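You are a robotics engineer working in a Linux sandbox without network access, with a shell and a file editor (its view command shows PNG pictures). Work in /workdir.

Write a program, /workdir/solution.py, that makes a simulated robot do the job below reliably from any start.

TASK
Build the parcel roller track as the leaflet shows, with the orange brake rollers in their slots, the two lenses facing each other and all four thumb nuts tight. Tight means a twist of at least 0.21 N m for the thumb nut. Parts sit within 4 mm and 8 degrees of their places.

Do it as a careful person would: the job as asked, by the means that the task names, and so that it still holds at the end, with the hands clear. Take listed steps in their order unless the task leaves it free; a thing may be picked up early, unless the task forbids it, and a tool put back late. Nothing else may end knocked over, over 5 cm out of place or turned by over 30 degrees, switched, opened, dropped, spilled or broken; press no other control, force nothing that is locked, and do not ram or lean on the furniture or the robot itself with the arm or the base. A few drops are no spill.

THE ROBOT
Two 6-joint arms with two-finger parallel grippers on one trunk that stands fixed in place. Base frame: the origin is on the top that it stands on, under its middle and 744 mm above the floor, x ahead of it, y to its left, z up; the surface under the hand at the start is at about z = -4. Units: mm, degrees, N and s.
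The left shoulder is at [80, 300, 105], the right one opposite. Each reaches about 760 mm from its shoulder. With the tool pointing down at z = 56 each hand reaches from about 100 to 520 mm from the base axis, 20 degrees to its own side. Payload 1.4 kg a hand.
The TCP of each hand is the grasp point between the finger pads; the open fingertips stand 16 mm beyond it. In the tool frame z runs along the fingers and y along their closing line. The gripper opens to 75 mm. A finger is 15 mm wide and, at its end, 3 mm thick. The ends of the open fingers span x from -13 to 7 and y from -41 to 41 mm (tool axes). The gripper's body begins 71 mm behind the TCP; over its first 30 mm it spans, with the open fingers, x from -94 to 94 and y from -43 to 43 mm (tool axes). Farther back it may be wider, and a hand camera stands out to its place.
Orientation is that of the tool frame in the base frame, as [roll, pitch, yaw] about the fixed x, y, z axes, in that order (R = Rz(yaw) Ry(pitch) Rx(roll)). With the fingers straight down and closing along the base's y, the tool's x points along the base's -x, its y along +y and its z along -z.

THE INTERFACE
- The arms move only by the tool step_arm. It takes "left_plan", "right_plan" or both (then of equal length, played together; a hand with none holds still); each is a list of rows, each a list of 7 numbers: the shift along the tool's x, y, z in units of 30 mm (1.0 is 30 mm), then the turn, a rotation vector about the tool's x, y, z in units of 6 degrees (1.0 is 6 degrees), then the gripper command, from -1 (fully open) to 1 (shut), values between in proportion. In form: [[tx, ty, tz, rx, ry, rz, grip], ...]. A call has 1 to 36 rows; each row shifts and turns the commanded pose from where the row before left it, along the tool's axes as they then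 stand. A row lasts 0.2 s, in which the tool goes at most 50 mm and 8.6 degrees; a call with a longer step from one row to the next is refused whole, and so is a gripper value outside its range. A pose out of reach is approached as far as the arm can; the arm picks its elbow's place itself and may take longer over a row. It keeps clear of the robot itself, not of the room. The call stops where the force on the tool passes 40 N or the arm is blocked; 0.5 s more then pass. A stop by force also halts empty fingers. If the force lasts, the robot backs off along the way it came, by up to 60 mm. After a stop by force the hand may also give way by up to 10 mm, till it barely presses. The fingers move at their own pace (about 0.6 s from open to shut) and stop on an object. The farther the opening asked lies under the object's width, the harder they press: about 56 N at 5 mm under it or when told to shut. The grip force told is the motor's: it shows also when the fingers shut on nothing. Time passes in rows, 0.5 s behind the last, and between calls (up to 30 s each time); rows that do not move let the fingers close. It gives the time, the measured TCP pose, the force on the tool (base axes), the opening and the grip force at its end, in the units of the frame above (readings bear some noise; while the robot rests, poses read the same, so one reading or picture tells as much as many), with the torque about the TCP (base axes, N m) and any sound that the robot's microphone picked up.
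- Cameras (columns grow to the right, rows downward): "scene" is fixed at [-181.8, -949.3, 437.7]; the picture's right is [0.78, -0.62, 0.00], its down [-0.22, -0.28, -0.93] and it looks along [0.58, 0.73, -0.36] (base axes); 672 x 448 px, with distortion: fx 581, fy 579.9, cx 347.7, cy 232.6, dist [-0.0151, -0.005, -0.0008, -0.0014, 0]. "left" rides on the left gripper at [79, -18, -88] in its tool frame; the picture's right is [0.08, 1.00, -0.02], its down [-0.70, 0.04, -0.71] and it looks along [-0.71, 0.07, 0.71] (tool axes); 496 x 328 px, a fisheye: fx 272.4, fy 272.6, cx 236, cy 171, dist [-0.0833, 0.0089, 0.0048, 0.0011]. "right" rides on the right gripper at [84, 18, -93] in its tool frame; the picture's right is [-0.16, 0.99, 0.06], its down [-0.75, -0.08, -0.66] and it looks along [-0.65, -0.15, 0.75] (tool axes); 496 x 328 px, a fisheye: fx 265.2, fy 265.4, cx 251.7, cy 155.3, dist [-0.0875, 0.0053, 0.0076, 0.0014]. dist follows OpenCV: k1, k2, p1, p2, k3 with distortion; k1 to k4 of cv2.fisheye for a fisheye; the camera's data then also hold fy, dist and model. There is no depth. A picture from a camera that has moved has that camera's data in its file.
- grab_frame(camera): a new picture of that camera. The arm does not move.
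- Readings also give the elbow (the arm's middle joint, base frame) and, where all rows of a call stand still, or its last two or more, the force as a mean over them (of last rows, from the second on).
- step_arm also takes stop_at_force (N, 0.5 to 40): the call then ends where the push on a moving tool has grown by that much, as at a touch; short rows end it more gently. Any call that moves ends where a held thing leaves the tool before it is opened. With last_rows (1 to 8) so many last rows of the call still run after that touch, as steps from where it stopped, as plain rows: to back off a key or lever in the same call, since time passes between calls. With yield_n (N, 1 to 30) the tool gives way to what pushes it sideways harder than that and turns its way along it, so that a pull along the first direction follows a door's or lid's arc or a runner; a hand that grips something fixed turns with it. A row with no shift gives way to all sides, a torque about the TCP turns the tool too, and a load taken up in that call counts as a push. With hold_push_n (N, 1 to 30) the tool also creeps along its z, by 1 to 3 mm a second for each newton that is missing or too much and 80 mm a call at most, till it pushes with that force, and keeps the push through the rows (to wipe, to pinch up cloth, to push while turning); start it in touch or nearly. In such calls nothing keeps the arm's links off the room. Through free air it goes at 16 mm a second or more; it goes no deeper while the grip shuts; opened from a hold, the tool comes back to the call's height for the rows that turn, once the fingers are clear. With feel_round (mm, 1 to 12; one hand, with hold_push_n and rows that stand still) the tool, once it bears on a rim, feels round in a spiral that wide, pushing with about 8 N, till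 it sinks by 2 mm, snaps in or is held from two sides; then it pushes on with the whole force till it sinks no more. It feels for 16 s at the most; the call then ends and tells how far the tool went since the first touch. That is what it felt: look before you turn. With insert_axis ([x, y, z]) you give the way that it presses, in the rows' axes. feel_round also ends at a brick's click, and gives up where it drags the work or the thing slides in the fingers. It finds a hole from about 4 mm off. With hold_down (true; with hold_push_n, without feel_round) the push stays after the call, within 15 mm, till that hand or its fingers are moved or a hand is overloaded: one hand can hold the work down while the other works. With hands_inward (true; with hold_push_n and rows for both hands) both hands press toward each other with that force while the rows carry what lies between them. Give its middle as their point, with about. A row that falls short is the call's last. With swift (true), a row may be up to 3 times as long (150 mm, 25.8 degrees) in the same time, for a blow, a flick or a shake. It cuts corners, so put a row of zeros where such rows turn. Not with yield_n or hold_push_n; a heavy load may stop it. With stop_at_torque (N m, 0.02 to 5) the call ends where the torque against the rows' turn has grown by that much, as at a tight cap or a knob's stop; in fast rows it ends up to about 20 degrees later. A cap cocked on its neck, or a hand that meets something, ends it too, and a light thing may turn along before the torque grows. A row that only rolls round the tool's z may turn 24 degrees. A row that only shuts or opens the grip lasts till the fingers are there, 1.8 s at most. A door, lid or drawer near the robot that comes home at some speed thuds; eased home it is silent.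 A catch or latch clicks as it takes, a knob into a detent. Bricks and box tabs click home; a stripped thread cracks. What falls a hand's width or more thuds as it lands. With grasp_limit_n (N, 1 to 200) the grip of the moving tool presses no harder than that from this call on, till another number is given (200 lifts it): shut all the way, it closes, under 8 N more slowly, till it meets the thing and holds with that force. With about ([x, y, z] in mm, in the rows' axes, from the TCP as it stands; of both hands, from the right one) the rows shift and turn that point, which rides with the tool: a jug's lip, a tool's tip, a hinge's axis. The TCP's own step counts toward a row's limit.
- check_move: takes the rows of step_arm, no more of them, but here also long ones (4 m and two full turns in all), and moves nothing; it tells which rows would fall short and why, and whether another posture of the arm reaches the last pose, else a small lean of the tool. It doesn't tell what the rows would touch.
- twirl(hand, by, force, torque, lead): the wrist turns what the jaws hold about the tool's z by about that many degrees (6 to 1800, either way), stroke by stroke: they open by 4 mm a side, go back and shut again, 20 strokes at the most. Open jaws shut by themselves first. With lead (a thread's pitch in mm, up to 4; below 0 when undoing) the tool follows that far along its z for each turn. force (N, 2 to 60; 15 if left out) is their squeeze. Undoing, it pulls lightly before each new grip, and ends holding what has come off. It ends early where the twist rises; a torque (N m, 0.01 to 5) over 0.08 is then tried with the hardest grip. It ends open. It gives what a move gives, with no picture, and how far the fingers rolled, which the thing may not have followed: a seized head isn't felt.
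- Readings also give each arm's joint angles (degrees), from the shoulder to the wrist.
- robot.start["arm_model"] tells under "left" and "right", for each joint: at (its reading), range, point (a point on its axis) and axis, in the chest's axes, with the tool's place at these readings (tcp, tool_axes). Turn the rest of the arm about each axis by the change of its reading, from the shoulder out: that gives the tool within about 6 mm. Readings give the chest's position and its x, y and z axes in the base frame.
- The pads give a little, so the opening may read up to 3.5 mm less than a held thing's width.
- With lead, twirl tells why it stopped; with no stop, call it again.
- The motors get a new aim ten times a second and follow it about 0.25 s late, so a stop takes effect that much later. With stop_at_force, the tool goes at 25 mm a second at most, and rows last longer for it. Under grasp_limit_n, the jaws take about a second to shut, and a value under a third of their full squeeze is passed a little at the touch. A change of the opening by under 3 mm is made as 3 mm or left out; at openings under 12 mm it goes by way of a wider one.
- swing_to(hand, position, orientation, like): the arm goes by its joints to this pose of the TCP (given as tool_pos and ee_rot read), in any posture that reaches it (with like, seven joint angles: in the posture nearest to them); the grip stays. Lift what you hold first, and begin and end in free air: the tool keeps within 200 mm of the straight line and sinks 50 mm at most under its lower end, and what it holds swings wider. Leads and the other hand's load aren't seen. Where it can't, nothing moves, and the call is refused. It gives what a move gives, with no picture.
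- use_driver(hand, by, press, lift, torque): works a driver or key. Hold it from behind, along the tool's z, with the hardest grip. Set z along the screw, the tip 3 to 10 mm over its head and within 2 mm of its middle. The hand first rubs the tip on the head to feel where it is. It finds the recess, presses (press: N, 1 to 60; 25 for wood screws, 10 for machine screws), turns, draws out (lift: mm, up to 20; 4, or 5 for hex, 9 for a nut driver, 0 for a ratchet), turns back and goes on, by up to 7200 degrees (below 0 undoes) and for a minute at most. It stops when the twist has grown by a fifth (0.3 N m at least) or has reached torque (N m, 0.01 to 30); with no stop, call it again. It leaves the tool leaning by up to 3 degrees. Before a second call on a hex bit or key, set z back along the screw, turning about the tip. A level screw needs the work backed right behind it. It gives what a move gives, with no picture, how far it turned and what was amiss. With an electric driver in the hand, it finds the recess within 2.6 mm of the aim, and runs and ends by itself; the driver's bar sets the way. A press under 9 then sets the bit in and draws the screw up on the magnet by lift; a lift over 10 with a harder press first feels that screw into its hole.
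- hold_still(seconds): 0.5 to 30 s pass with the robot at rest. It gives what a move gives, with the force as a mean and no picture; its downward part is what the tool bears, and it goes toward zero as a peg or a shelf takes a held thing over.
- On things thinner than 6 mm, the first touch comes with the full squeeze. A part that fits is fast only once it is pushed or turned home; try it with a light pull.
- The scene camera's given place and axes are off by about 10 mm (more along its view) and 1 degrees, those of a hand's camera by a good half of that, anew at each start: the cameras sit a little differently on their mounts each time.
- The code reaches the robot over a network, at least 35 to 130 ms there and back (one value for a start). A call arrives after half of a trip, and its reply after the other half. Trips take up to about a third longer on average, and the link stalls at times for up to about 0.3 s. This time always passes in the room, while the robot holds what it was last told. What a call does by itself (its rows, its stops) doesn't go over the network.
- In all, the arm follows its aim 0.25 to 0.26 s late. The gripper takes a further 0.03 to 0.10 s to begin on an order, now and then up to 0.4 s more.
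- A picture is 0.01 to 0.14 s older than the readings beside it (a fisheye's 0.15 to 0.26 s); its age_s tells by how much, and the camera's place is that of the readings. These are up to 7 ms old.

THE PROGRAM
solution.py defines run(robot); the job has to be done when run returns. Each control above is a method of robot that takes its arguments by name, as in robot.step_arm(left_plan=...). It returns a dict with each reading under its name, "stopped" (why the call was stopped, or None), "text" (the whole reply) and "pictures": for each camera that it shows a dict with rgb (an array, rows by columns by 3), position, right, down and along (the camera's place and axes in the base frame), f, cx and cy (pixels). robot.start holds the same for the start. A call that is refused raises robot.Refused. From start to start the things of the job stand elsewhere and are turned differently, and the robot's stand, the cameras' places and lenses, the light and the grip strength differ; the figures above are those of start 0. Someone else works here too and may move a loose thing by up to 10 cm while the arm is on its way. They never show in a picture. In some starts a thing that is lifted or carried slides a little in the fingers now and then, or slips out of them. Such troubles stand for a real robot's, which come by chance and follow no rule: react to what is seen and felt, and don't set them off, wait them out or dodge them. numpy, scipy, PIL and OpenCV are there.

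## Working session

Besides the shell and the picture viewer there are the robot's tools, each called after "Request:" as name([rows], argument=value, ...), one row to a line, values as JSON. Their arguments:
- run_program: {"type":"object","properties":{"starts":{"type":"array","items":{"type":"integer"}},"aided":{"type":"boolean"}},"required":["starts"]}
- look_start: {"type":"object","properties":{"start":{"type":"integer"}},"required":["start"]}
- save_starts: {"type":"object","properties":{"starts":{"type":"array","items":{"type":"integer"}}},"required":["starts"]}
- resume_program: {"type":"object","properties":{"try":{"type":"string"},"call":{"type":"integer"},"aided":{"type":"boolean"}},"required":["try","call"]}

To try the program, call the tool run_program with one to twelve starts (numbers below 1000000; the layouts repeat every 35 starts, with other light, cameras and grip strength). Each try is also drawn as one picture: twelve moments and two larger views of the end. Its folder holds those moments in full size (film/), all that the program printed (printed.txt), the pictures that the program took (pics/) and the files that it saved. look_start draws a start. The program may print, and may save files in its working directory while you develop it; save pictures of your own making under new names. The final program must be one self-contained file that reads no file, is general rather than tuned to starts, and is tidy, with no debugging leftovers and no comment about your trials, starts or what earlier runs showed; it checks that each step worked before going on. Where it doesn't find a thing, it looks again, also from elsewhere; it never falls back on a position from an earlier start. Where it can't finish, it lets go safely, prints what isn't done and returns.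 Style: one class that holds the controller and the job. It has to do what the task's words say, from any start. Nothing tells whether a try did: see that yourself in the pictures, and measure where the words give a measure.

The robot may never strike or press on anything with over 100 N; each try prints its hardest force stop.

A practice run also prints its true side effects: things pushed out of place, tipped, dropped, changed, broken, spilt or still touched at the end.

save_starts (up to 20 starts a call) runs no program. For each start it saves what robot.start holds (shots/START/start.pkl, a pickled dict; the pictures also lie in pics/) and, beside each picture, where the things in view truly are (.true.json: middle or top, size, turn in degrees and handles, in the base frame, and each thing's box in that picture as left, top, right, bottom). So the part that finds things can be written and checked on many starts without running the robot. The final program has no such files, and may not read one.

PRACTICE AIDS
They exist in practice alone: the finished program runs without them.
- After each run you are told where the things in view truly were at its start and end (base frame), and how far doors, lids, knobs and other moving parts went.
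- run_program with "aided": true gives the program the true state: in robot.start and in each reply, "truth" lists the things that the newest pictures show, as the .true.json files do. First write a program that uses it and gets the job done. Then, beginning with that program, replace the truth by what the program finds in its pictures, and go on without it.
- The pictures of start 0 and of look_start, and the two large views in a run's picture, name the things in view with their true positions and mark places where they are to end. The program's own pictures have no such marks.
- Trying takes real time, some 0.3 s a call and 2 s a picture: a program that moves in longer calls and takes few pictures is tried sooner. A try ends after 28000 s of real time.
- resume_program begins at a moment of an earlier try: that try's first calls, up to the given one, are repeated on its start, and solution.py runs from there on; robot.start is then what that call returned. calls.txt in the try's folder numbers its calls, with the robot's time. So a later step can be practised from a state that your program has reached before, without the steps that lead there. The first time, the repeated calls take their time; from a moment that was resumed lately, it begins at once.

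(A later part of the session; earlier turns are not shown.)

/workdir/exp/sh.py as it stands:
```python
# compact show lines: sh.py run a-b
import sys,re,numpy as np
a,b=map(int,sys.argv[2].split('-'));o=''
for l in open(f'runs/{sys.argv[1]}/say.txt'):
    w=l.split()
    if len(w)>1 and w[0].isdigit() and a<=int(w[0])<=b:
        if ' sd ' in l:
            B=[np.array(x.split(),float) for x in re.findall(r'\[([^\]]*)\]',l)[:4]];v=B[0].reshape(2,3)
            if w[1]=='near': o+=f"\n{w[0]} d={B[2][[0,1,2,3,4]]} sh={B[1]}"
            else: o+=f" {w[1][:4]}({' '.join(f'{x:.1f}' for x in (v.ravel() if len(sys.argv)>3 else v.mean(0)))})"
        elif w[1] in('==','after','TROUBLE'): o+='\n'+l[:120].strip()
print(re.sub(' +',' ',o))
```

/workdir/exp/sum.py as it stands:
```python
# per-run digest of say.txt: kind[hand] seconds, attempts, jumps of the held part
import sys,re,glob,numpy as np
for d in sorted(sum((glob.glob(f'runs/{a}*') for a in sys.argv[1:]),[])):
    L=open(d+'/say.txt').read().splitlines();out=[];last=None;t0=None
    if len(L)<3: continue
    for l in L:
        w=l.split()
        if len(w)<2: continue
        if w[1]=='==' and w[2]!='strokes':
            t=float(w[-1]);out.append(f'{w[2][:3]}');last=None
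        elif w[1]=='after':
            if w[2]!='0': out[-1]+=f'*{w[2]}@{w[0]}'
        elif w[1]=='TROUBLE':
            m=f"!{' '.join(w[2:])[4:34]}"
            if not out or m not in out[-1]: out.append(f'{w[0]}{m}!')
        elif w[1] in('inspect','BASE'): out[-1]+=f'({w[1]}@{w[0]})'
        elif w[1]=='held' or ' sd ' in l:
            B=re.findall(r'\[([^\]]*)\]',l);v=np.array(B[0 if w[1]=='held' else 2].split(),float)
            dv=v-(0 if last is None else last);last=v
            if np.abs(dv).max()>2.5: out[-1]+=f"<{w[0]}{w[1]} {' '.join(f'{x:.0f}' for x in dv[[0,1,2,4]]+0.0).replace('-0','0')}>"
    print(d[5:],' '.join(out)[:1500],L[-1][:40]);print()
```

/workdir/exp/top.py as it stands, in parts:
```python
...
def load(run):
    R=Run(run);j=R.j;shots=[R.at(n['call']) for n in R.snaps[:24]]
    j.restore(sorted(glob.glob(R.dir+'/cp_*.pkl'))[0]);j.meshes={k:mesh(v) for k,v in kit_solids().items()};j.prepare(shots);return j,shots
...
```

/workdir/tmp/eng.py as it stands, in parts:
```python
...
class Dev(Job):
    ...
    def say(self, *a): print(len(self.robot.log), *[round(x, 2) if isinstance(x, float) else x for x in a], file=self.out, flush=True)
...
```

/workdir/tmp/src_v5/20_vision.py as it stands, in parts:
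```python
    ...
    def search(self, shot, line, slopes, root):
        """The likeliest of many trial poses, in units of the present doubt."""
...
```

Request:
run_program(starts=[150,154,155,156,159,163,140,141,142,143,144,145])

```text
start 150: the program ran to its end; ended at 2684 s after 1284 calls; force stops 0; side effects: none; picture: runs/035_start150/film.png
truly, at the start (base frame, mm): track base middle [327.0, 3.0, 36.0], turned -75.0 degrees; slotted rail middle [412.0, 266.0, 11.0], turned -76.0 degrees; guide bar middle [468.0, 273.0, 4.0], turned -83.0 degrees; slotted rail middle [509.0, -163.0, 11.0], turned -81.0 degrees; guide bar middle [577.0, -139.0, 4.0], turned -68.0 degrees; roller middle [210.0, 425.0, 14.0], turned -74.0 degrees; roller middle [448.0, -409.0, 14.0], turned -75.0 degrees; roller middle [244.0, 307.0, 14.0], turned -74.0 degrees; roller middle [401.0, -233.0, 14.0], turned -75.0 degrees; brake roller middle [261.0, 249.0, 14.0], turned -74.0 degrees; roller middle [432.0, -351.0, 14.0], turned -75.0 degrees; brake roller middle [227.0, 366.0, 14.0], turned -74.0 degrees; roller middle [416.0, -292.0, 14.0], turned -75.0 degrees; end stop middle [400.0, -521.0, 39.0], turned 137.0 degrees; light sensor middle [133.0, 180.0, 19.0], turned -173.0 degrees; reflector middle [156.0, 497.0, 19.0], turned 80.0 degrees
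truly, at the end (base frame, mm): track base middle [327.0, 3.0, 36.0], turned -75.0 degrees; slotted rail middle [398.0, 21.0, 25.0], turned -75.0 degrees; guide bar middle [397.0, 20.0, 53.0], turned -75.0 degrees; slotted rail middle [257.0, -16.0, 25.0], turned 105.0 degrees; guide bar middle [256.0, -16.0, 53.0], turned -75.0 degrees; roller middle [293.0, 131.0, 33.0], turned -75.0 degrees; roller middle [312.0, 58.0, 33.0], turned -75.0 degrees; roller middle [304.0, 94.0, 33.0], turned -75.0 degrees; roller middle [341.0, -52.0, 33.0], turned -75.0 degrees; brake roller middle [331.0, -15.0, 33.0], turned -75.0 degrees; roller middle [360.0, -126.0, 33.0], turned -75.0 degrees; brake roller middle [350.0, -89.0, 33.0], turned 105.0 degrees; roller middle [321.0, 21.0, 33.0], turned -75.0 degrees; end stop middle [378.0, -186.0, 46.0], turned 105.0 degrees; reflector middle [347.0, 210.0, 63.0], turned -75.0 degrees; thumb nut middle [355.0, 180.0, 72.0], turned -96.0 degrees
The track is built.

start 154: the program ran to its end; ended at 2730 s after 1365 calls; force stops 0; side effects: none; picture: runs/035_start154/film.png
truly, at the start (base frame, mm): track base middle [283.0, -13.0, 38.0], turned -104.0 degrees; slotted rail middle [481.0, 185.0, 13.0], turned -106.0 degrees; guide bar middle [529.0, 155.0, 5.0], turned -106.0 degrees; slotted rail middle [330.0, -317.0, 13.0], turned -105.0 degrees; guide bar middle [397.0, -323.0, 5.0], turned -113.0 degrees; roller middle [390.0, 412.0, 16.0], turned -106.0 degrees; roller middle [175.0, -434.0, 16.0], turned -104.0 degrees; roller middle [355.0, 293.0, 16.0], turned -106.0 degrees; roller middle [221.0, -254.0, 16.0], turned -104.0 degrees; brake roller middle [338.0, 234.0, 16.0], turned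 -106.0 degrees; roller middle [191.0, -374.0, 16.0], turned -104.0 degrees; brake roller middle [373.0, 352.0, 16.0], turned -106.0 degrees; roller middle [206.0, -314.0, 16.0], turned -104.0 degrees; end stop middle [16.0, -475.0, 41.0], turned 99.0 degrees; light sensor middle [446.0, 237.0, 21.0], turned 176.0 degrees; reflector middle [559.0, 421.0, 21.0], turned -142.0 degrees
truly, at the end (base frame, mm): track base middle [283.0, -13.0, 38.0], turned -104.0 degrees; slotted rail middle [212.0, 6.0, 27.0], turned -105.0 degrees; guide bar middle [211.0, 5.0, 55.0], turned 76.0 degrees; slotted rail middle [355.0, -32.0, 27.0], turned -105.0 degrees; guide bar middle [355.0, -30.0, 55.0], turned -104.0 degrees; roller middle [315.0, 118.0, 35.0], turned -105.0 degrees; roller middle [266.0, -68.0, 35.0], turned -105.0 degrees; roller middle [286.0, 7.0, 35.0], turned -105.0 degrees; roller middle [247.0, -143.0, 35.0], turned -105.0 degrees; brake roller middle [276.0, -30.0, 35.0], turned -105.0 degrees; roller middle [305.0, 81.0, 35.0], turned 75.0 degrees; brake roller middle [257.0, -105.0, 35.0], turned -105.0 degrees; roller middle [295.0, 43.0, 35.0], turned 75.0 degrees; end stop middle [234.0, -205.0, 49.0], turned -105.0 degrees; reflector middle [403.0, 160.0, 65.0], turned -105.0 degrees; thumb nut middle [396.0, 130.0, 75.0], turned 116.0 degrees
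Mishap: the left arm was stopped on its way
The track is built.

start 155: the program ran to its end; ended at 2735 s after 1352 calls; force stops 0; side effects: none; picture: runs/035_start155/film.png
truly, at the start (base frame, mm): track base middle [286.0, -190.0, 39.0], turned -101.0 degrees; slotted rail middle [474.0, 95.0, 16.0], turned 82.0 degrees; guide bar middle [519.0, 12.0, 9.0], turned -101.0 degrees; slotted rail middle [380.0, -381.0, 16.0], turned -102.0 degrees; guide bar middle [429.0, -439.0, 9.0], turned -102.0 degrees; roller middle [353.0, 283.0, 19.0], turned -87.0 degrees; roller middle [195.0, -587.0, 19.0], turned -101.0 degrees; roller middle [359.0, 169.0, 19.0], turned -87.0 degrees; roller middle [226.0, -420.0, 19.0], turned -101.0 degrees; brake roller middle [362.0, 111.0, 19.0], turned -87.0 degrees; roller middle [205.0, -531.0, 19.0], turned -101.0 degrees; brake roller middle [356.0, 226.0, 19.0], turned -87.0 degrees; roller middle [216.0, -474.0, 19.0], turned -101.0 degrees; end stop middle [190.0, -669.0, 42.0], turned -126.0 degrees; light sensor middle [292.0, 351.0, 24.0], turned 49.0 degrees; reflector middle [249.0, 65.0, 24.0], turned -14.0 degrees
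truly, at the end (base frame, mm): track base middle [286.0, -190.0, 39.0], turned -101.0 degrees; slotted rail middle [218.0, -177.0, 29.0], turned 79.0 degrees; guide bar middle [218.0, -177.0, 56.0], turned -101.0 degrees; slotted rail middle [354.0, -202.0, 29.0], turned 79.0 degrees; guide bar middle [352.0, -203.0, 56.0], turned -101.0 degrees; roller middle [310.0, -67.0, 37.0], turned -101.0 degrees; roller middle [261.0, -311.0, 37.0], turned -101.0 degrees; roller middle [304.0, -102.0, 37.0], turned -101.0 degrees; roller middle [274.0, -242.0, 37.0], turned -101.0 degrees; brake roller middle [267.0, -276.0, 37.0], turned -101.0 degrees; roller middle [297.0, -137.0, 37.0], turned -101.0 degrees; brake roller middle [282.0, -207.0, 37.0], turned 79.0 degrees; roller middle [289.0, -172.0, 37.0], turned -101.0 degrees; end stop middle [253.0, -371.0, 49.0], turned -101.0 degrees; reflector middle [387.0, -23.0, 65.0], turned -101.0 degrees; thumb nut middle [381.0, -51.0, 73.0], turned 82.0 degrees
Mishap: the rail isn't where it should be
Mishap: the bar isn't where it should be
Mishap: the bar isn't where it should be
Mishap: the bar isn't where it should be
Mishap: the nut isn't where it should be
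The track is built.

start 156: the program ran to its end; ended at 2366 s after 1150 calls; force stops 0; side effects: none; picture: runs/035_start156/film.png
truly, at the start (base frame, mm): track base middle [254.0, 31.0, 41.0], turned -86.0 degrees; slotted rail middle [378.0, 302.0, 16.0], turned -83.0 degrees; guide bar middle [421.0, 265.0, 9.0], turned -84.0 degrees; slotted rail middle [404.0, -140.0, 16.0], turned 92.0 degrees; guide bar middle [466.0, -163.0, 9.0], turned -84.0 degrees; roller middle [223.0, 498.0, 19.0], turned -94.0 degrees; roller middle [293.0, -399.0, 19.0], turned -84.0 degrees; roller middle [215.0, 377.0, 19.0], turned -94.0 degrees; roller middle [274.0, -218.0, 19.0], turned -84.0 degrees; brake roller middle [211.0, 316.0, 19.0], turned -94.0 degrees; roller middle [287.0, -339.0, 19.0], turned -84.0 degrees; brake roller middle [219.0, 438.0, 19.0], turned -94.0 degrees; roller middle [280.0, -278.0, 19.0], turned -84.0 degrees; end stop middle [262.0, -480.0, 44.0], turned 118.0 degrees; light sensor middle [471.0, 514.0, 25.0], turned 126.0 degrees; reflector middle [-19.0, 276.0, 25.0], turned 19.0 degrees
truly, at the end (base frame, mm): track base middle [254.0, 30.0, 41.0], turned -86.0 degrees; slotted rail middle [325.0, 36.0, 30.0], turned 94.0 degrees; guide bar middle [325.0, 36.0, 58.0], turned -86.0 degrees; slotted rail middle [181.0, 25.0, 30.0], turned 94.0 degrees; guide bar middle [181.0, 24.0, 58.0], turned -86.0 degrees; roller middle [245.0, 163.0, 38.0], turned -86.0 degrees; roller middle [259.0, -26.0, 38.0], turned -86.0 degrees; roller middle [251.0, 87.0, 38.0], turned -86.0 degrees; roller middle [254.0, 49.0, 38.0], turned -86.0 degrees; brake roller middle [262.0, -64.0, 38.0], turned 94.0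 degrees; brake roller middle [257.0, 12.0, 38.0], turned -86.0 degrees; roller middle [265.0, -101.0, 38.0], turned -86.0 degrees; end stop middle [268.0, -164.0, 51.0], turned 94.0 degrees; light sensor middle [167.0, 219.0, 68.0], turned -86.0 degrees; thumb nut middle [169.0, 188.0, 77.0], turned -69.0 degrees; thumb nut middle [194.0, -138.0, 77.0], turned -5.0 degrees
Mishap: no clear way for the left arm
The track is built.

start 159: the program ran to its end; ended at 2485 s after 1210 calls; force stops 0; side effects: none; picture: runs/035_start159/film.png
truly, at the start (base frame, mm): track base middle [250.0, -1.0, 36.0], turned -86.0 degrees; slotted rail middle [372.0, 173.0, 13.0], turned -90.0 degrees; guide bar middle [426.0, 227.0, 6.0], turned -88.0 degrees; slotted rail middle [406.0, -243.0, 13.0], turned -85.0 degrees; guide bar middle [455.0, -218.0, 6.0], turned -83.0 degrees; roller middle [244.0, 430.0, 16.0], turned -83.0 degrees; roller middle [227.0, -421.0, 16.0], turned -91.0 degrees; roller middle [259.0, 316.0, 16.0], turned -83.0 degrees; roller middle [231.0, -248.0, 16.0], turned -91.0 degrees; brake roller middle [266.0, 259.0, 16.0], turned -83.0 degrees; roller middle [229.0, -363.0, 16.0], turned -91.0 degrees; brake roller middle [252.0, 373.0, 16.0], turned -83.0 degrees; roller middle [230.0, -306.0, 16.0], turned -91.0 degrees; end stop middle [255.0, -505.0, 39.0], turned 80.0 degrees; light sensor middle [538.0, 395.0, 21.0], turned 168.0 degrees; reflector middle [369.0, 435.0, 21.0], turned 110.0 degrees
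truly, at the end (base frame, mm): track base middle [250.0, -1.0, 36.0], turned -86.0 degrees; slotted rail middle [182.0, -5.0, 26.0], turned -86.0 degrees; guide bar middle [318.0, 4.0, 52.0], turned -86.0 degrees; slotted rail middle [317.0, 4.0, 26.0], turned -86.0 degrees; guide bar middle [182.0, -6.0, 52.0], turned 94.0 degrees; roller middle [241.0, 124.0, 34.0], turned -86.0 degrees; roller middle [243.0, 89.0, 34.0], turned -86.0 degrees; roller middle [245.0, 53.0, 34.0], turned -86.0 degrees; roller middle [247.0, 17.0, 34.0], turned -86.0 degrees; brake roller middle [249.0, -18.0, 34.0], turned -86.0 degrees; roller middle [257.0, -125.0, 34.0], turned -86.0 degrees; brake roller middle [254.0, -89.0, 34.0], turned -86.0 degrees; roller middle [252.0, -54.0, 34.0], turned -86.0 degrees; end stop middle [262.0, -184.0, 46.0], turned 94.0 degrees; reflector middle [305.0, 187.0, 61.0], turned -86.0 degrees; thumb nut middle [308.0, 158.0, 70.0], turned -37.0 degrees
Mishap: no clear way for the left arm
Mishap: no clear way for the left arm
Mishap: no clear way for the left arm
Mishap: no clear way for the left arm
The track is built.

start 163: the program ran to its end; ended at 2535 s after 1263 calls; force stops 0; side effects: none; picture: runs/035_start163/film.png
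truly, at the start (base frame, mm): track base middle [339.0, 25.0, 38.0], turned -105.0 degrees; slotted rail middle [540.0, 150.0, 12.0], turned 75.0 degrees; guide bar middle [584.0, 184.0, 5.0], turned -105.0 degrees; slotted rail middle [415.0, -216.0, 12.0], turned -107.0 degrees; guide bar middle [458.0, -230.0, 5.0], turned -109.0 degrees; roller middle [456.0, 455.0, 16.0], turned -105.0 degrees; roller middle [229.0, -396.0, 15.0], turned -105.0 degrees; roller middle [424.0, 335.0, 16.0], turned -105.0 degrees; roller middle [276.0, -215.0, 15.0], turned -105.0 degrees; brake roller middle [408.0, 275.0, 16.0], turned -105.0 degrees; roller middle [245.0, -336.0, 15.0], turned -105.0 degrees; brake roller middle [440.0, 395.0, 16.0], turned -105.0 degrees; roller middle [261.0, -275.0, 15.0], turned -105.0 degrees; end stop middle [160.0, -448.0, 41.0], turned 52.0 degrees; light sensor middle [230.0, 473.0, 21.0], turned -35.0 degrees; reflector middle [674.0, 346.0, 21.0], turned -56.0 degrees
truly, at the end (base frame, mm): track base middle [339.0, 25.0, 38.0], turned -105.0 degrees; slotted rail middle [266.0, 44.0, 26.0], turned -105.0 degrees; guide bar middle [267.0, 45.0, 55.0], turned -104.0 degrees; slotted rail middle [410.0, 6.0, 26.0], turned -105.0 degrees; guide bar middle [411.0, 6.0, 55.0], turned -105.0 degrees; roller middle [353.0, 80.0, 35.0], turned -104.0 degrees; roller middle [324.0, -31.0, 35.0], turned -105.0 degrees; roller middle [374.0, 156.0, 35.0], turned -105.0 degrees; roller middle [342.0, 44.0, 35.0], turned -104.0 degrees; brake roller middle [334.0, 6.0, 35.0], turned -105.0 degrees; roller middle [304.0, -107.0, 35.0], turned -105.0 degrees; brake roller middle [316.0, -69.0, 35.0], turned -105.0 degrees; end stop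 middle [288.0, -168.0, 48.0], turned 75.0 degrees; light sensor middle [318.0, 236.0, 65.0], turned -105.0 degrees; reflector middle [461.0, 200.0, 65.0], turned -105.0 degrees; thumb nut middle [310.0, 206.0, 75.0], turned 120.0 degrees
The track is built.

start 140: the program ran to its end; ended at 2840 s after 1423 calls; force stops 0; side effects: none; picture: runs/035_start140/film.png
truly, at the start (base frame, mm): track base middle [279.0, -90.0, 35.0], turned -91.0 degrees; slotted rail middle [442.0, 119.0, 12.0], turned -92.0 degrees; guide bar middle [522.0, 119.0, 6.0], turned -89.0 degrees; slotted rail middle [446.0, -313.0, 12.0], turned -91.0 degrees; guide bar middle [526.0, -274.0, 6.0], turned -87.0 degrees; roller middle [280.0, 336.0, 15.0], turned -88.0 degrees; roller middle [340.0, -497.0, 15.0], turned -69.0 degrees; roller middle [283.0, 226.0, 15.0], turned -88.0 degrees; roller middle [282.0, -343.0, 15.0], turned -69.0 degrees; brake roller middle [285.0, 171.0, 15.0], turned -88.0 degrees; roller middle [320.0, -446.0, 15.0], turned -69.0 degrees; brake roller middle [282.0, 281.0, 15.0], turned -88.0 degrees; roller middle [301.0, -394.0, 15.0], turned -69.0 degrees; end stop middle [465.0, -588.0, 37.0], turned 94.0 degrees; light sensor middle [226.0, 427.0, 20.0], turned 97.0 degrees; reflector middle [573.0, 306.0, 20.0], turned 84.0 degrees
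truly, at the end (base frame, mm): track base middle [279.0, -90.0, 35.0], turned -91.0 degrees; slotted rail middle [213.0, -89.0, 25.0], turned -91.0 degrees; guide bar middle [214.0, -88.0, 50.0], turned -91.0 degrees; slotted rail middle [345.0, -92.0, 25.0], turned -91.0 degrees; guide bar middle [345.0, -91.0, 50.0], turned 89.0 degrees; roller middle [283.0, -5.0, 32.0], turned -91.0 degrees; roller middle [278.0, -73.0, 32.0], turned -91.0 degrees; roller middle [283.0, 29.0, 32.0], turned -91.0 degrees; roller middle [277.0, -210.0, 32.0], turned -91.0 degrees; brake roller middle [277.0, -108.0, 32.0], turned -91.0 degrees; roller middle [278.0, -141.0, 32.0], turned -91.0 degrees; brake roller middle [279.0, -176.0, 32.0], turned 89.0 degrees; roller middle [279.0, -39.0, 32.0], turned -91.0 degrees; end stop middle [274.0, -266.0, 44.0], turned 88.0 degrees; reflector middle [348.0, 83.0, 59.0], turned -91.0 degrees; thumb nut middle [348.0, 56.0, 67.0], turned 12.0 degrees
Mishap: the nut can't be reached by the fingers
Mishap: the nut can't be reached by the fingers
The track is built.

start 141: the program ran to its end; ended at 2675 s after 1329 calls; force stops 0; side effects: none; picture: runs/035_start141/film.png
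truly, at the start (base frame, mm): track base middle [210.0, -23.0, 34.0], turned -88.0 degrees; slotted rail middle [370.0, 209.0, 10.0], turned -87.0 degrees; guide bar middle [429.0, 173.0, 3.0], turned -92.0 degrees; slotted rail middle [399.0, -225.0, 10.0], turned -91.0 degrees; guide bar middle [450.0, -219.0, 3.0], turned -90.0 degrees; roller middle [249.0, 406.0, 13.0], turned -88.0 degrees; roller middle [278.0, -451.0, 13.0], turned -84.0 degrees; roller middle [253.0, 287.0, 13.0], turned -88.0 degrees; roller middle [261.0, -274.0, 13.0], turned -84.0 degrees; brake roller middle [255.0, 228.0, 13.0], turned -88.0 degrees; roller middle [272.0, -392.0, 13.0], turned -84.0 degrees; brake roller middle [251.0, 347.0, 13.0], turned -88.0 degrees; roller middle [267.0, -333.0, 13.0], turned -84.0 degrees; end stop middle [249.0, -553.0, 37.0], turned 127.0 degrees; light sensor middle [497.0, 343.0, 18.0], turned 5.0 degrees; reflector middle [604.0, 371.0, 18.0], turned -157.0 degrees
truly, at the end (base frame, mm): track base middle [210.0, -23.0, 34.0], turned -88.0 degrees; slotted rail middle [139.0, -26.0, 23.0], turned -88.0 degrees; guide bar middle [139.0, -26.0, 51.0], turned -88.0 degrees; slotted rail middle [281.0, -19.0, 23.0], turned -88.0 degrees; guide bar middle [281.0, -20.0, 51.0], turned -88.0 degrees; roller middle [203.0, 106.0, 31.0], turned -88.0 degrees; roller middle [210.0, -78.0, 31.0], turned -88.0 degrees; roller middle [204.0, 69.0, 31.0], turned -88.0 degrees; roller middle [206.0, 33.0, 31.0], turned -87.0 degrees; brake roller middle [208.0, -41.0, 31.0], turned -88.0 degrees; roller middle [213.0, -151.0, 31.0], turned -88.0 degrees; brake roller middle [212.0, -114.0, 31.0], turned 93.0 degrees; roller middle [207.0,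 -4.0, 31.0], turned -88.0 degrees; end stop middle [216.0, -213.0, 44.0], turned 92.0 degrees; reflector middle [273.0, 170.0, 60.0], turned -88.0 degrees; thumb nut middle [275.0, 139.0, 69.0], turned -141.0 degrees
The track is built.

start 142: the program ran to its end; ended at 2417 s after 1191 calls; force stops 0; side effects: none; picture: runs/035_start142/film.png
truly, at the start (base frame, mm): track base middle [237.0, -38.0, 39.0], turned -100.0 degrees; slotted rail middle [491.0, 86.0, 15.0], turned -114.0 degrees; guide bar middle [558.0, 110.0, 8.0], turned -107.0 degrees; slotted rail middle [369.0, -305.0, 15.0], turned -102.0 degrees; guide bar middle [448.0, -308.0, 8.0], turned -94.0 degrees; roller middle [408.0, 396.0, 18.0], turned -99.0 degrees; roller middle [218.0, -472.0, 18.0], turned -102.0 degrees; roller middle [389.0, 278.0, 18.0], turned -99.0 degrees; roller middle [254.0, -296.0, 18.0], turned -102.0 degrees; brake roller middle [379.0, 219.0, 18.0], turned -99.0 degrees; roller middle [230.0, -413.0, 18.0], turned -102.0 degrees; brake roller middle [399.0, 337.0, 18.0], turned -99.0 degrees; roller middle [242.0, -355.0, 18.0], turned -102.0 degrees; end stop middle [99.0, -486.0, 42.0], turned 54.0 degrees; light sensor middle [486.0, 433.0, 23.0], turned 4.0 degrees; reflector middle [631.0, 180.0, 23.0], turned -23.0 degrees
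truly, at the end (base frame, mm): track base middle [237.0, -38.0, 39.0], turned -100.0 degrees; slotted rail middle [166.0, -25.0, 29.0], turned 80.0 degrees; guide bar middle [166.0, -26.0, 56.0], turned 80.0 degrees; slotted rail middle [306.0, -51.0, 29.0], turned -100.0 degrees; guide bar middle [306.0, -51.0, 56.0], turned 80.0 degrees; roller middle [261.0, 90.0, 37.0], turned -100.0 degrees; roller middle [247.0, 16.0, 37.0], turned -100.0 degrees; roller middle [254.0, 53.0, 37.0], turned -100.0 degrees; roller middle [241.0, -20.0, 37.0], turned -100.0 degrees; brake roller middle [234.0, -56.0, 37.0], turned -100.0 degrees; roller middle [215.0, -167.0, 37.0], turned -101.0 degrees; brake roller middle [221.0, -129.0, 37.0], turned -100.0 degrees; roller middle [228.0, -93.0, 37.0], turned -100.0 degrees; end stop middle [202.0, -226.0, 50.0], turned 80.0 degrees; light sensor middle [202.0, 163.0, 66.0], turned -101.0 degrees; reflector middle [341.0, 137.0, 66.0], turned -100.0 degrees
The track is built.

start 143: the program ran to its end; ended at 2578 s after 1275 calls; force stops 0; side effects: none; picture: runs/035_start143/film.png
truly, at the start (base frame, mm): track base middle [333.0, 21.0, 36.0], turned -87.0 degrees; slotted rail middle [444.0, 193.0, 14.0], turned -79.0 degrees; guide bar middle [526.0, 238.0, 7.0], turned -94.0 degrees; slotted rail middle [484.0, -162.0, 14.0], turned -92.0 degrees; guide bar middle [533.0, -177.0, 7.0], turned -87.0 degrees; roller middle [256.0, 423.0, 16.0], turned -77.0 degrees; roller middle [357.0, -398.0, 16.0], turned -89.0 degrees; roller middle [282.0, 315.0, 16.0], turned -77.0 degrees; roller middle [355.0, -231.0, 16.0], turned -89.0 degrees; brake roller middle [294.0, 261.0, 16.0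], turned -77.0 degrees; roller middle [356.0, -342.0, 16.0], turned -89.0 degrees; brake roller middle [269.0, 369.0, 16.0], turned -77.0 degrees; roller middle [356.0, -286.0, 16.0], turned -89.0 degrees; end stop middle [361.0, -486.0, 39.0], turned 103.0 degrees; light sensor middle [374.0, 496.0, 21.0], turned -64.0 degrees; reflector middle [199.0, 507.0, 21.0], turned -31.0 degrees
truly, at the end (base frame, mm): track base middle [333.0, 21.0, 36.0], turned -87.0 degrees; slotted rail middle [398.0, 25.0, 26.0], turned -87.0 degrees; guide bar middle [267.0, 19.0, 52.0], turned 93.0 degrees; slotted rail middle [267.0, 19.0, 26.0], turned -87.0 degrees; guide bar middle [399.0, 25.0, 52.0], turned -87.0 degrees; roller middle [335.0, -29.0, 34.0], turned -87.0 degrees; roller middle [328.0, 73.0, 34.0], turned -87.0 degrees; brake roller middle [332.0, 5.0, 34.0], turned -87.0 degrees; roller middle [340.0, -99.0, 34.0], turned -87.0 degrees; brake roller middle [338.0, -64.0, 34.0], turned -87.0 degrees; roller middle [330.0, 39.0, 34.0], turned -87.0 degrees; end stop middle [342.0, -157.0, 46.0], turned 93.0 degrees; light sensor middle [258.0, 195.0, 61.0], turned -89.0 degrees; thumb nut middle [274.0, -132.0, 69.0], turned -84.0 degrees; thumb nut middle [260.0, 167.0, 69.0], turned -132.0 degrees; thumb nut middle [406.0, -125.0, 69.0], turned 118.0 degrees
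Mishap: the rail isn't where it should be
The track is built.

start 144: the program ran to its end; ended at 2897 s after 1433 calls; force stops 0; side effects: none; picture: runs/035_start144/film.png
truly, at the start (base frame, mm): track base middle [299.0, -118.0, 42.0], turned -96.0 degrees; slotted rail middle [449.0, 66.0, 17.0], turned -93.0 degrees; guide bar middle [510.0, 77.0, 10.0], turned -90.0 degrees; slotted rail middle [430.0, -337.0, 17.0], turned -87.0 degrees; guide bar middle [492.0, -324.0, 10.0], turned -92.0 degrees; roller middle [340.0, 318.0, 20.0], turned -95.0 degrees; roller middle [262.0, -557.0, 20.0], turned -94.0 degrees; roller middle [329.0, 195.0, 20.0], turned -95.0 degrees; roller middle [276.0, -373.0, 20.0], turned -94.0 degrees; brake roller middle [323.0, 134.0, 20.0], turned -95.0 degrees; roller middle [267.0, -496.0, 20.0], turned -94.0 degrees; brake roller middle [334.0, 257.0, 20.0], turned -95.0 degrees; roller middle [272.0, -434.0, 20.0], turned -94.0 degrees; end stop middle [264.0, -654.0, 45.0], turned 96.0 degrees; light sensor middle [129.0, 128.0, 26.0], turned 119.0 degrees; reflector middle [452.0, 288.0, 26.0], turned 75.0 degrees
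truly, at the end (base frame, mm): track base middle [299.0, -118.0, 42.0], turned -96.0 degrees; slotted rail middle [227.0, -111.0, 31.0], turned -96.0 degrees; guide bar middle [227.0, -111.0, 59.0], turned -96.0 degrees; slotted rail middle [373.0, -126.0, 31.0], turned 84.0 degrees; guide bar middle [372.0, -126.0, 59.0], turned -96.0 degrees; roller middle [312.0, 15.0, 39.0], turned -96.0 degrees; roller middle [307.0, -61.0, 39.0], turned -96.0 degrees; roller middle [310.0, -22.0, 39.0], turned -96.0 degrees; roller middle [287.0, -252.0, 39.0], turned -96.0 degrees; brake roller middle [292.0, -214.0, 39.0], turned 84.0 degrees; roller middle [303.0, -99.0, 39.0], turned -96.0 degrees; brake roller middle [298.0, -138.0, 39.0], turned -96.0 degrees; roller middle [295.0, -175.0, 39.0], turned -96.0 degrees; end stop middle [278.0, -315.0, 53.0], turned 84.0 degrees; light sensor middle [248.0, 85.0, 69.0], turned -95.0 degrees; reflector middle [394.0, 70.0, 69.0], turned -96.0 degrees
Mishap: a nut doesn't get tight
Mishap: the nut isn't where it should be
The track is built.

start 145: the program ran to its end; ended at 2516 s after 1253 calls; force stops 0; side effects: none; picture: runs/035_start145/film.png
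truly, at the start (base frame, mm): track base middle [353.0, -126.0, 36.0], turned -80.0 degrees; slotted rail middle [460.0, 137.0, 13.0], turned -74.0 degrees; guide bar middle [512.0, 138.0, 6.0], turned -79.0 degrees; slotted rail middle [510.0, -268.0, 13.0], turned 99.0 degrees; guide bar middle [586.0, -269.0, 6.0], turned -77.0 degrees; roller middle [270.0, 295.0, 16.0], turned -111.0 degrees; roller middle [428.0, -532.0, 16.0], turned -83.0 degrees; roller middle [230.0, 190.0, 16.0], turned -111.0 degrees; roller middle [406.0, -364.0, 16.0], turned -83.0 degrees; brake roller middle [209.0, 137.0, 16.0], turned -111.0 degrees; roller middle [421.0, -476.0, 16.0], turned -83.0 degrees; brake roller middle [250.0, 242.0, 16.0], turned -111.0 degrees; roller middle [414.0, -420.0, 16.0], turned -83.0 degrees; end stop middle [439.0, -624.0, 39.0], turned 65.0 degrees; light sensor middle [178.0, 348.0, 21.0], turned 62.0 degrees; reflector middle [401.0, 433.0, 21.0], turned 138.0 degrees
truly, at the end (base frame, mm): track base middle [353.0, -126.0, 36.0], turned -80.0 degrees; slotted rail middle [286.0, -137.0, 25.0], turned -80.0 degrees; guide bar middle [286.0, -136.0, 52.0], turned -81.0 degrees; slotted rail middle [419.0, -115.0, 25.0], turned 100.0 degrees; guide bar middle [419.0, -116.0, 52.0], turned 100.0 degrees; roller middle [338.0, -40.0, 33.0], turned -80.0 degrees; roller middle [361.0, -178.0, 33.0], turned -81.0 degrees; roller middle [334.0, -4.0, 33.0], turned -80.0 degrees; roller middle [344.0, -75.0, 33.0], turned -81.0 degrees; brake roller middle [369.0, -212.0, 33.0], turned -80.0 degrees; roller middle [375.0, -247.0, 33.0], turned -80.0 degrees; brake roller middle [357.0, -143.0, 33.0], turned 99.0 degrees; roller middle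 [349.0, -109.0, 33.0], turned -80.0 degrees; end stop middle [383.0, -304.0, 45.0], turned 100.0 degrees; light sensor middle [257.0, 41.0, 60.0], turned -81.0 degrees; reflector middle [389.0, 63.0, 60.0], turned -82.0 degrees
Mishap: the rail isn't where it should be
Mishap: the rail isn't where it should be
The track is built.
```

```bash
cd /workdir; python3 exp/sum.py 035 | grep -v '^$'; grep -h -E 'EXTRA|REFUSED' runs/035_*/say.txt runs/035_*/printed.txt | cut -c1-260 | head -20
```

```text
035_start140 rai rai rol rol rol rol rol rol bra bra bar bar nut*3@592 nut 740!nut can't be reached by the fi! nut nut 918!nut can't be reached by the fi! nut nut rak nut rak nut rak nut*1@1170 ref(inspect@1329) sen(inspect@1363) sto(inspect@1417) 1423 real 4024.83 cpu 194.5
035_start141 rai rai rol rol rol rol rol rol bra bra bar bar*1@516 nut nut nut nut*1@1056 ref ref(inspect@1229) sen sen(inspect@1287) sto(inspect@1325) 1329 real 4425.62 cpu 188.66
035_start142 rai*2@180 rai rol rol rol rol rol rol bra bra bar bar nut nut nut nut<960held -3 0 0 -1> ref(inspect@1103) sen(inspect@1142) sto(inspect@1186) 1191 real 3403.49 cpu 175.68
035_start143 rai 124!rail isn't where it should be! rai rai rol rol rol rol rol rol bra bra bar<492watch2 -3 0 0 0>*2@508 bar nut nut*2@741 nut nut rak nut rak nut ref(inspect@1194) sen(inspect@1233) sto(inspect@1271) 1275 real 3921.8 cpu 186.28
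035_start144 rai rai rol rol rol rol rol rol bra bra bar bar nut nut*2@691 878!t doesn't get tight! nut nut 1093!nut isn't where it should be! nut*1@1146 ref(inspect@1276) sen(inspect@1308) sto(inspect@1429) 1433 real 4562.85 cpu 191.73
035_start145 rai rai 175!rail isn't where it should be! rai 196!rail isn't where it should be! rai rol rol rol rol rol rol bra bra bar bar nut nut nut nut<1022held -3 0 0 0> ref<1149held 0 3 -15 0>(inspect@1170) sen(inspect@1205) sto(inspect@1247) 1253 real 3481.15 cpu 176.02
035_start150 rai rai rol rol rol rol rol rol bra bra(inspect@438) bar bar nut nut nut nut rak nut rak nut rak nut rak nut rak nut ref(inspect@1212) sen(inspect@1242) sto(inspect@1280) 1284 real 3823.47 cpu 183.33
035_start154 rai rai rol rol rol rol rol rol bra bra bar*2@528 bar nut nut nut 884!left arm was stopped on its wa! nut rak nut nut rak nut rak nut<1078held -3 0 1 3><1104watch2 3 0 0 -1>*2@1123 ref(inspect@1296) sen(inspect@1326) sto(inspect@1361) 1365 real 3900.22 cpu 184.81
035_start155 rai<132hover -3 0 0 0> rai 166!rail isn't where it should be! rai rol rol rol<287hover 0 0 -1 -3> rol rol rol bra bra bra bar bar 535!bar isn't where it should be! bar 552!bar isn't where it should be! bar 569!bar isn't where it should be! bar nut 629!nut isn't where it should be! nut nut nut nut ref(inspect@1270) sen(inspect@1304) sto(inspect@1348) 1352 real 4264.35 cpu 211.84
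035_start156 rai rai rol rol rol rol rol rol bra bra bar bar nut nut nut nut ref 1029!lear way for the left arm! ref(inspect@1070) sen(inspect@1107) sto(inspect@1146) 1150 real 3681.57 cpu 180.87
035_start159 rai rai rol rol rol rol rol rol bra bra bar bar*2@535 nut 535!lear way for the left arm! nut 535!lear way for the left arm! nut 535!lear way for the left arm! nut 535!lear way for the left arm! nut nut nut nut ref(inspect@1111) sen sen(inspect@1164) sto(inspect@1204) 1210 real 4046.11 cpu 204.93
035_start163 rai rai rol rol rol rol rol<336hover -1 0 4 3> rol bra bra bar bar<506watch2 3 0 2 0> nut*2@581 nut*1@726 nut nut<989down 1 0 -2 9> ref ref(inspect@1186) sen(inspect@1222) sto(inspect@1259) 1263 real 3555.17 cpu 185.79
691 EXTRA step_arm {'stopped': 'stopped in row 34 (left hand): the torque grew by the amount asked; the commanded pose is now the measured one'}
871 EXTRA step_arm {'stopped': 'stopped in row 31 (left hand): the torque grew by the amount asked; the commanded pose is now the measured one'}
1066 EXTRA step_arm {'stopped': 'stopped in row 23 (right hand): the torque grew by the amount asked; the commanded pose is now the measured one'}
627 EXTRA step_arm {'stopped': 'stopped in row 21 (left hand): the torque grew by the amount asked; the commanded pose is now the measured one'}
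762 EXTRA step_arm {'stopped': 'stopped in row 34 (right hand): the torque grew by the amount asked; the commanded pose is now the measured one'}
777 EXTRA step_arm {'stopped': 'stopped in row 4 (right hand): the torque grew by the amount asked; the commanded pose is now the measured one'}
806 EXTRA step_arm {'stopped': 'stopped in row 18 (right hand): the torque grew by the amount asked; the commanded pose is now the measured one'}
822 EXTRA step_arm {'stopped': 'stopped in row 12 (right hand): the torque grew by the amount asked; the commanded pose is now the measured one'}
839 EXTRA step_arm {'stopped': 'stopped in row 4 (right hand): the torque grew by the amount asked; the commanded pose is now the measured one'}
985 EXTRA step_arm {'stopped': 'stopped in row 31 (left hand): the held thing left the tool; the commanded pose is now the measured one'}
1000 EXTRA step_arm {'stopped': 'stopped in row 10 (left hand): the torque grew by the amount asked; the commanded pose is now the measured one'}
1146 EXTRA step_arm {'stopped': 'stopped in row 21 (right hand): the torque grew by the amount asked; the commanded pose is now the measured one'}
777 EXTRA step_arm {'stopped': 'stopped in row 36 (right hand): the held thing left the tool; the commanded pose is now the measured one'}
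927 EXTRA step_arm {'stopped': 'stopped in row 30 (right hand): the held thing left the tool; the commanded pose is now the measured one'}
662 EXTRA step_arm {'stopped': 'stopped in row 4 (left hand): the torque grew by the amount asked; the commanded pose is now the measured one'}
844 EXTRA step_arm {'stopped': 'stopped in row 21 (right hand): the held thing left the tool; the commanded pose is now the measured one'}
976 EXTRA step_arm {'stopped': 'stopped in row 17 (left hand): the torque grew by the amount asked; the commanded pose is now the measured one'}
611 EXTRA step_arm {'stopped': 'stopped in row 11 (left hand): the torque grew by the amount asked; the commanded pose is now the measured one'}
771 EXTRA step_arm {'stopped': 'stopped in row 5 (right hand): the torque grew by the amount asked; the commanded pose is now the measured one'}
785 EXTRA step_arm {'stopped': 'stopped in row 16 (right hand): the held thing left the tool; the commanded pose is now the measured one'}
```

```bash
cd /workdir; f(){ awk -v a=$2 -v b=$3 '$1>=a && $1<=b' runs/035_start$1/say.txt | grep -v EXTRA | sed -E 's/ +/ /g; s/\[ /[/g' | cut -c1-${4:-150}; echo; }; f 144 691 905 110; f 144 1308 1429 100 | head -8; python3 exp/sh.py 035_start144 1308-1430 | cut -c1-200; f 154 878 890; grep -h '^88[0-9] EXTRA' runs/035_start154/say.txt; f 140 700 741 | tail -6; f 140 880 919 | tail -6
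```

```text
691 after 2 0.71 [-0.53 -0.6 0.88 -0.36 0.02 -0.1 ] base [13.51 24.5 0. 0. 0. 0.14]
691 == strokes right [-0.1 0. -0.99] [-140. -385.]
700 stroke False 245.0 [-0.25 -0.57 1.91 -0.18 0.05 -1.48] 27.3
706 nut 0.78 8.11 [12.76 25.28 0. 0. 0. 0.24]
709 stroke False 490.0 [0.05 -0.95 1.73 -0.19 0.05 -1.6 ] 29.2
715 nut 0.77 7.16 [12.56 25.41 0. 0. 0. 0.3 ]
718 stroke False 735.0 [0.75 -0.04 1.72 0.15 -0.36 -1.69] 27.9
724 nut 0.75 6.45 [12.22 25.42 0. 0. 0. 0.37]
727 stroke False 980.0 [1.05 0.93 1.64 0.1 -0.22 -1.61] 28.6
733 nut 0.78 5.59 [11.97 25.38 0. 0. 0. 0.43]
736 stroke False 1225.0 [1.37 0.64 1.56 0.42 -0.26 -1.56] 28.6
742 nut 0.75 4.7 [11.82 25.16 0. 0. 0. 0.42]
745 stroke False 1470.0 [1.65 1.2 2.26 0.55 -0.22 -1.56] 27.3
751 nut 0.68 4.06 [11.73 25.21 0. 0. 0. 0.44]
753 stroke False 1715.0 [0.98 0.82 1.02 0.14 -0.33 -1.47] 29.0
759 nut 0.68 3.03 [11.64 25.07 0. 0. 0. 0.46]
762 stroke False 1960.0 [1.41 1.33 1.46 0.61 -0.27 -2.23] 29.0
768 nut 0.67 2.05 [11.93 25.18 0. 0. 0. 0.43]
772 stroke True 2205.0 [1.61 -0.64 2.62 2.87 -1.35 129.57] 27.3
777 nut 0.71 1.91 [11.99 25.12 0. 0. 0. 0.44]
779 wrench [-0.11, 0.08, 0.25] [-0.9, -0.1, -0.9] [0.2 0.61 -0.61 0.29 0.04 2.23]
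780 wrench [-0.05, 0.06, 0.22] [-1.6, -0.1, 0.1] [0.37 0.88 -0.95 0.49 0.13 2.17]
781 wrench [-0.09, 0.09, 0.09] [-0.7, -0.4, 0.0] [0.28 0.59 -0.69 0.28 0.2 1.66]
782 wrench [-0.07, 0.07, 0.06] [-1.3, 0.9, 0.4] [0.14 0.58 -0.66 0.34 0.28 1.03]
783 wrench [-0.07, 0.1, 0.23] [-1.7, -0.1, -0.1] [0.18 0.84 -0.9 0.36 0.32 2.18]
786 stroke True 2450.0 [-19.76 1.8 1.65 4.22 3.26 -131.32] 0.0
791 nut 0.64 2.08 [12.13 25.18 0. 0. 0. 0.45]
794 wrench [0.01, -0.02, 0.34] [-2.1, -0.5, -0.5] [0.2 0.55 -0.66 0.25 0.09 2.33]
795 wrench [0.03, -0.03, 0.31] [-2.3, -0.6, 0.3] [0.3 0.97 -1.16 0.51 0.14 2.65]
796 wrench [0.0, 0.04, 0.2] [-1.2, -0.5, 0.3] [0.26 0.53 -0.6 -0.04 0.21 1.88]
797 wrench [-0.06, 0.07, 0.09] [-2.3, 0.1, -0.2] [0.2 0.89 -1.05 0.35 0.2 1.36]
798 wrench [0.08, -0.09, 0.09] [-1.4, -1.4, 0.3] [0.16 0.43 -0.57 -0.01 0.32 0.99]
800 stroke False 2695.0 [1.65 1.81 1.12 0.38 -0.25 -1.95] 27.3
806 nut 0.69 2.11 [11.88 25.13 0. 0. 0. 0.48]
810 stroke True 2940.0 [-16.05 -2.32 1.35 2.52 4.26 -134.81] 14.5
815 nut 0.67 2.23 [11.86 25.1 0. 0. 0. 0.51]
818 wrench [-0.08, 0.18, 0.27] [-0.5, -1.3, 0.0] [0.2 0.63 -0.63 0.23 0.03 2.6 ]
819 wrench [0.01, -0.01, 0.48] [-1.5, -1.6, -0.5] [0.31 0.86 -0.98 0.35 -0.06 3.43]
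820 wrench [0.01, -0.03, 0.39] [-1.8, -1.8, 0.6] [0.24 0.6 -0.74 0.12 -0.09 3.07]
821 wrench [0.03, -0.08, 0.36] [-2.9, -1.7, 0.0] [0.24 0.66 -0.82 0.19 0.01 2.88]
822 wrench [0.06, -0.01, 0.24] [-1.5, -1.3, 0.6] [0.05 0.55 -0.71 0.11 0.05 2. ]
824 stroke False 3185.0 [1.88 1.88 1.36 0.36 -0.53 -0.93] 27.3
830 nut 0.66 2.09 [12.04 25.19 0. 0. 0. 0.49]
833 stroke True 3430.0 [0.92 4. 0.02 2.32 0.52 139.6 ] 27.9
838 nut 0.64 1.99 [11.94 25.06 0. 0. 0. 0.47]
840 wrench [0.05, 0.04, 0.28] [-0.6, -2.0, 0.6] [0.2 0.6 -0.56 0.21 0.13 2.69]
841 wrench [0.02, -0.08, 0.46] [-2.0, -0.6, -0.8] [0.15 0.8 -0.89 0.38 -0.2 2.94]
842 wrench [-0.07, 0.01, 0.36] [-2.1, -0.8, -0.1] [0.19 0.74 -0.83 0.26 -0.14 3.07]
843 wrench [-0.08, 0.17, 0.26] [-0.6, -0.7, 1.0] [0.08 0.72 -0.8 0.21 -0.06 2.56]
844 wrench [-0.11, 0.08, 0.21] [-1.6, -0.6, 0.3] [0.16 0.77 -0.81 0.24 0.15 2.3 ]
847 stroke True 3675.0 [-1.93 21.15 1.53 4.54 0.72 -41.13] 8.6
852 nut 0.69 2.19 [11.79 24.98 0. 0. 0. 0.5 ]
855 wrench [0.16, -0.11, 0.38] [-1.3, -2.9, -0.1] [0.19 0.63 -0.64 0.25 0.1 2.51]
856 wrench [0.1, -0.04, 0.52] [-2.5, -1.8, 0.2] [0.24 0.79 -0.85 0.17 -0.1 3.45]
857 wrench [0.01, 0.09, 0.44] [-0.7, -1.9, -0.5] [0.11 0.66 -0.71 -0.05 -0.07 3.22]
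858 wrench [0.02, -0.01, 0.41] [-2.0, -0.9, 0.0] [0.02 0.78 -0.88 0.1 -0.04 2.96]
859 wrench [-0.02, 0.03, 0.32] [-1.1, -1.2, 0.6] [0.12 0.87 -1. 0.26 -0.02 2.77]
860 wrench [-0.07, 0.07, 0.23] [-0.8, -0.6, -0.4] [0.1 0.75 -0.9 0.18 0.05 2.36]
862 stroke False 3920.0 [1.6 1.22 0.94 0.18 -0.42 -1.15] 27.7
868 nut 0.73 2.14 [11.71 24.88 0. 0. 0. 0.49]
872 stroke True 4165.0 [-10.33 -12.71 4.35 0.38 6.49 -174.46] 11.3
877 nut 0.66 1.85 [11.87 25. 0. 0. 0. 0.49]
878 TROUBLE a nut doesn't get tight
878 == strokes right [-0.1 0. -0.99] [-140. -385.]
886 stroke True 245.0 [-10.47 18.78 4.35 4.33 0.28 -70.2 ] 0.0
891 nut 0.68 2.12 [12.05 25. 0. 0. 0. 0.47]
893 wrench [0.08, 0.03, 0.31] [-1.4, -2.3, -0.6] [0.2 0.6 -0.62 0.23 0.09 2.56]
894 wrench [0.05, -0.02, 0.52] [-2.4, -1.7, 0.5] [0.26 0.81 -0.87 0.2 -0. 3.53]
895 wrench [0.01, 0.03, 0.47] [-1.8, -1.1, 0.0] [0.21 0.72 -0.8 0.09 0.06 3.37]
896 wrench [-0.04, 0.04, 0.38] [-1.0, -1.5, -1.0] [0.28 0.95 -1.04 0.26 0.11 3.66]
897 wrench [0.02, 0.03, 0.33] [-1.7, -0.9, 0.1] [0.27 0.56 -0.69 0.04 0.12 2.74]
898 wrench [-0.02, 0.06, 0.24] [-0.3, -0.9, -0.2] [0.14 0.65 -0.85 0.25 -0.06 2.33]
900 stroke False 490.0 [1.51 1.24 1.16 0.27 -0.45 -0.98] 27.9

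1308 inspect 0.86 [0.49 -0.31 0.82 -0.17 0. 1.08]
1390 find stop [0.28 0.04]
1390 == stop right 1.1 [0.1 0. -0.99] [-0.52 0. 68.85] [263.32 -657.67] to [186. 0.] True t 2812.7
1397 at grip 0.45 [-0.21 0.01 0.93 0.19 0.04 -0.15]
1398 width 8.0 8.52
1400 held 0.67 [1.91 -1.15 0.78 -0.81 -1.05 -0.35]
1403 hover [-1.5 -1.1 51.8 -1.4 0.1 51.7] sd 0.7 sh [0.64 0.64] [2. -0.9 1.2 -0.6 -1.3 -0.2] [0.2 0.
1405 near [1.2 -0.6 31.5 1.1 -1.3 31.4] sd 0.7 sh [0.62 0.65] [2. -0.8 1.4 -0.6 -1.3 -0.2] [0.2 0.4 

1390 == stop right 1.1 [ 0.1 0. -0.99] [-0.52 0. 68.85] [ 263.32 -657.67] to [186. 0.] True t 2812.7 hove(-1.4 -0.5 51.8)
1405 d=[ 2. -0.8 1.4 -0.6 -1.3] sh=[0.62 0.65] watc(0.9 -1.4 31.7) set(-0.2 -0.2 24.8) in(-0.8 -0.3 22.9) sunk(-1.5 -0.7 15.2) down(-0.4 0.1 2.8) down(-0.6 0.3 3.0)
1426 after 0 0.68 [ 0.46 0.62 0.44 -0.25 0.64 0.11] base [13.7 22.79 0. 0. 0. 0.18]
878 nut 0.68 0.19 [-5.9 8.14 0. 0. 0. 1.21]
879 == nut left 6.86 [0.71 0. -0.71] [-6.36 0. 18.09] [656.62 118.26] to [-156. 69.] True t 1699.4
884 TROUBLE the left arm was stopped on its way
884 == nut left 14.86 [0.71 0. -0.71] [-6.36 0. 18.09] [656.62 118.26] to [-156. 69.] True t 1715.5
884 == rake left [0. 143. -90.] 2.12 [656.62 118.26] 1715.5

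883 EXTRA step_arm {'left hand out of reach, approached as far as the arm can': 'row 21 (row 21: the arm is stretched; short by 12.0 mm and 1.0 degrees)'}
711 == nut right 4.14 [0.5 0. -0.87] [-4.5 0. 18.21] [543.46 -620.78] to [156. 69.] True t 1292.5
726 at grip 0.97 [-2.19 2.33 -5.73 1.44 1.04 0.15]
733 at grip 0.79 [-1.78 -0. -5.63 0.81 0.26 0.05]
740 at grip 0.83 [-1.72 1.17 -5.63 0.76 0.89 -0.19]
740 TROUBLE the nut can't be reached by the fingers

890 == nut right 8.17 [0.5 0. -0.87] [-4.5 0. 18.2] [544. -619.32] to [156. 69.] True t 1712.7
902 at grip None [-1.46 0.87 -5.35 0.32 1.17 -0.21]
910 at grip None [-4.87 1.27 -5.67 0.67 2.06 0.09]
918 at grip None [-2.93 2.23 -5.95 1.03 2.04 0.4 ]
918 TROUBLE the nut can't be reached by the fingers
```

```bash
cd /workdir; cat > exp/t43.py <<'EOF'
import sys,re,glob,pickle,numpy as np
for d in sorted(sum((glob.glob(f'runs/{a}*') for a in sys.argv[1:]),[])):
    log=pickle.load(open(d+'/rec.pkl','rb'))['log'];o=d[-3:];pk=None;F=[];h=0
    for l in open(d+'/say.txt'):
        w=l.split()
        if len(w)<3: continue
        if w[1]=='wrench': pk=max(pk or 0,abs(float(w[4].strip('],'))));r=log[int(w[0])-1][2];F.append(r[hand+'_grasp_force'])
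        elif pk is not None: o+=f' {pk:.2f}'.replace('0.','.');pk=None
        if w[2]=='strokes': hand=w[3];o+=f' h{h:.1f} |'
        if w[1]=='nut': h=float(w[3])
        if w[1]=='stroke' and w[2]=='True': o+=' S' if float(w[-1])>20 else ' X'
    print(o.split('|',1)[-1],f'h{h:.1f}',d[-3:],'F',np.median(F) if F else '')
    for x in log:
        if isinstance(x[2],dict) and re.search('sound|heard|crack|thud|click',x[2]['text']): print('   ',[t for t in x[2]['text'].splitlines() if re.search('sound|heard|crack|thud|click',t)])
EOF
python3 exp/t43.py 035 031
```

```text
 X .60 h1.6 | .18 .58 h0.9 | .09 X .56 h0.8 | .58 h1.2 130 F 50.0
 .09 S .58 h0.2 | h0.2 | .11 .07 S .63 h0.4 | S .63 h0.6 | S .63 h0.7 131 F 56.1
132 h0.0 132 F 
 .08 .46 .56 h0.6 | S .57 h1.4 | .07 .59 h0.7 | .09 S .59 h1.1 133 F 50.9
 S .37 .51 .62 h1.2 | S .59 h0.5 | .09 .64 h1.3 | S .60 h1.3 134 F 58.9
 S .59 h1.5 | .09 S .62 h-0.8 | .23 .57 h0.9 | .07 .57 h0.8 135 F 56.0
 S .29 S .56 h1.2 | .10 .14 X .61 h0.8 | .11 .10 .10 X .28 X .48 X .58 h0.2 | .11 .49 X .60 h1.1 136 F 57.0
 .58 h0.6 | .56 h1.0 | .60 h1.7 | .13 .62 h1.3 137 F 52.0
 S .58 h1.9 | S .56 h1.6 | .09 .57 h1.0 | .12 X .56 h1.0 138 F 52.0
 .29 .42 .52 .58 h1.1 | S .47 .62 h0.9 | .12 X .56 h1.1 | .57 h1.1 139 F 51.1
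 S .60 h1.4 | S .59 h0.9 | S .61 h1.2 | .08 .58 h0.1 140 F 56.0
 S .58 h1.3 | S .38 S .43 .41 S .48 S .52 S .57 h0.7 | .18 .38 X .46 X .59 h0.5 | .05 S .56 h0.0 141 F 51.1
 .12 .58 h1.3 | X .60 h1.3 | .54 X .59 h0.8 | .57 h1.0 142 F 51.1
 S .57 h1.8 | .08 .13 X .59 h0.5 | S .61 h1.3 | .12 .56 h0.9 143 F 57.9
 S .58 h1.0 | S .25 X .34 X .48 S .46 X .52 X h1.9 | X .52 S .53 S .62 h1.8 | S .57 h0.9 | S .60 h1.0 144 F 51.0
 .11 X .63 h0.8 | S .48 X .57 h1.4 | S .57 h1.7 | S .59 h1.3 145 F 58.9
 .07 X .56 h1.4 | S .56 h1.9 | S .63 h1.6 | S .58 h1.3 150 F 57.2
 S .38 X .58 h1.6 | .56 h0.2 | .13 S .60 h1.1 | .23 .57 h0.8 154 F 52.1
 S .44 .59 h2.0 | .56 h1.1 | .07 S .56 h1.1 | .06 X .58 h1.4 155 F 60.1
 S .62 h1.2 | S .60 h1.3 | S .62 h1.5 | .12 S .58 h0.7 156 F 58.1
 S .48 .61 h1.1 | .56 h1.2 | .20 .58 h1.1 | .08 .07 X .61 h0.3 159 F 56.0
 .08 .63 h0.2 | S .57 h1.1 | S .56 h1.1 | .07 S .42 S .50 S .56 h1.0 163 F 53.0
```

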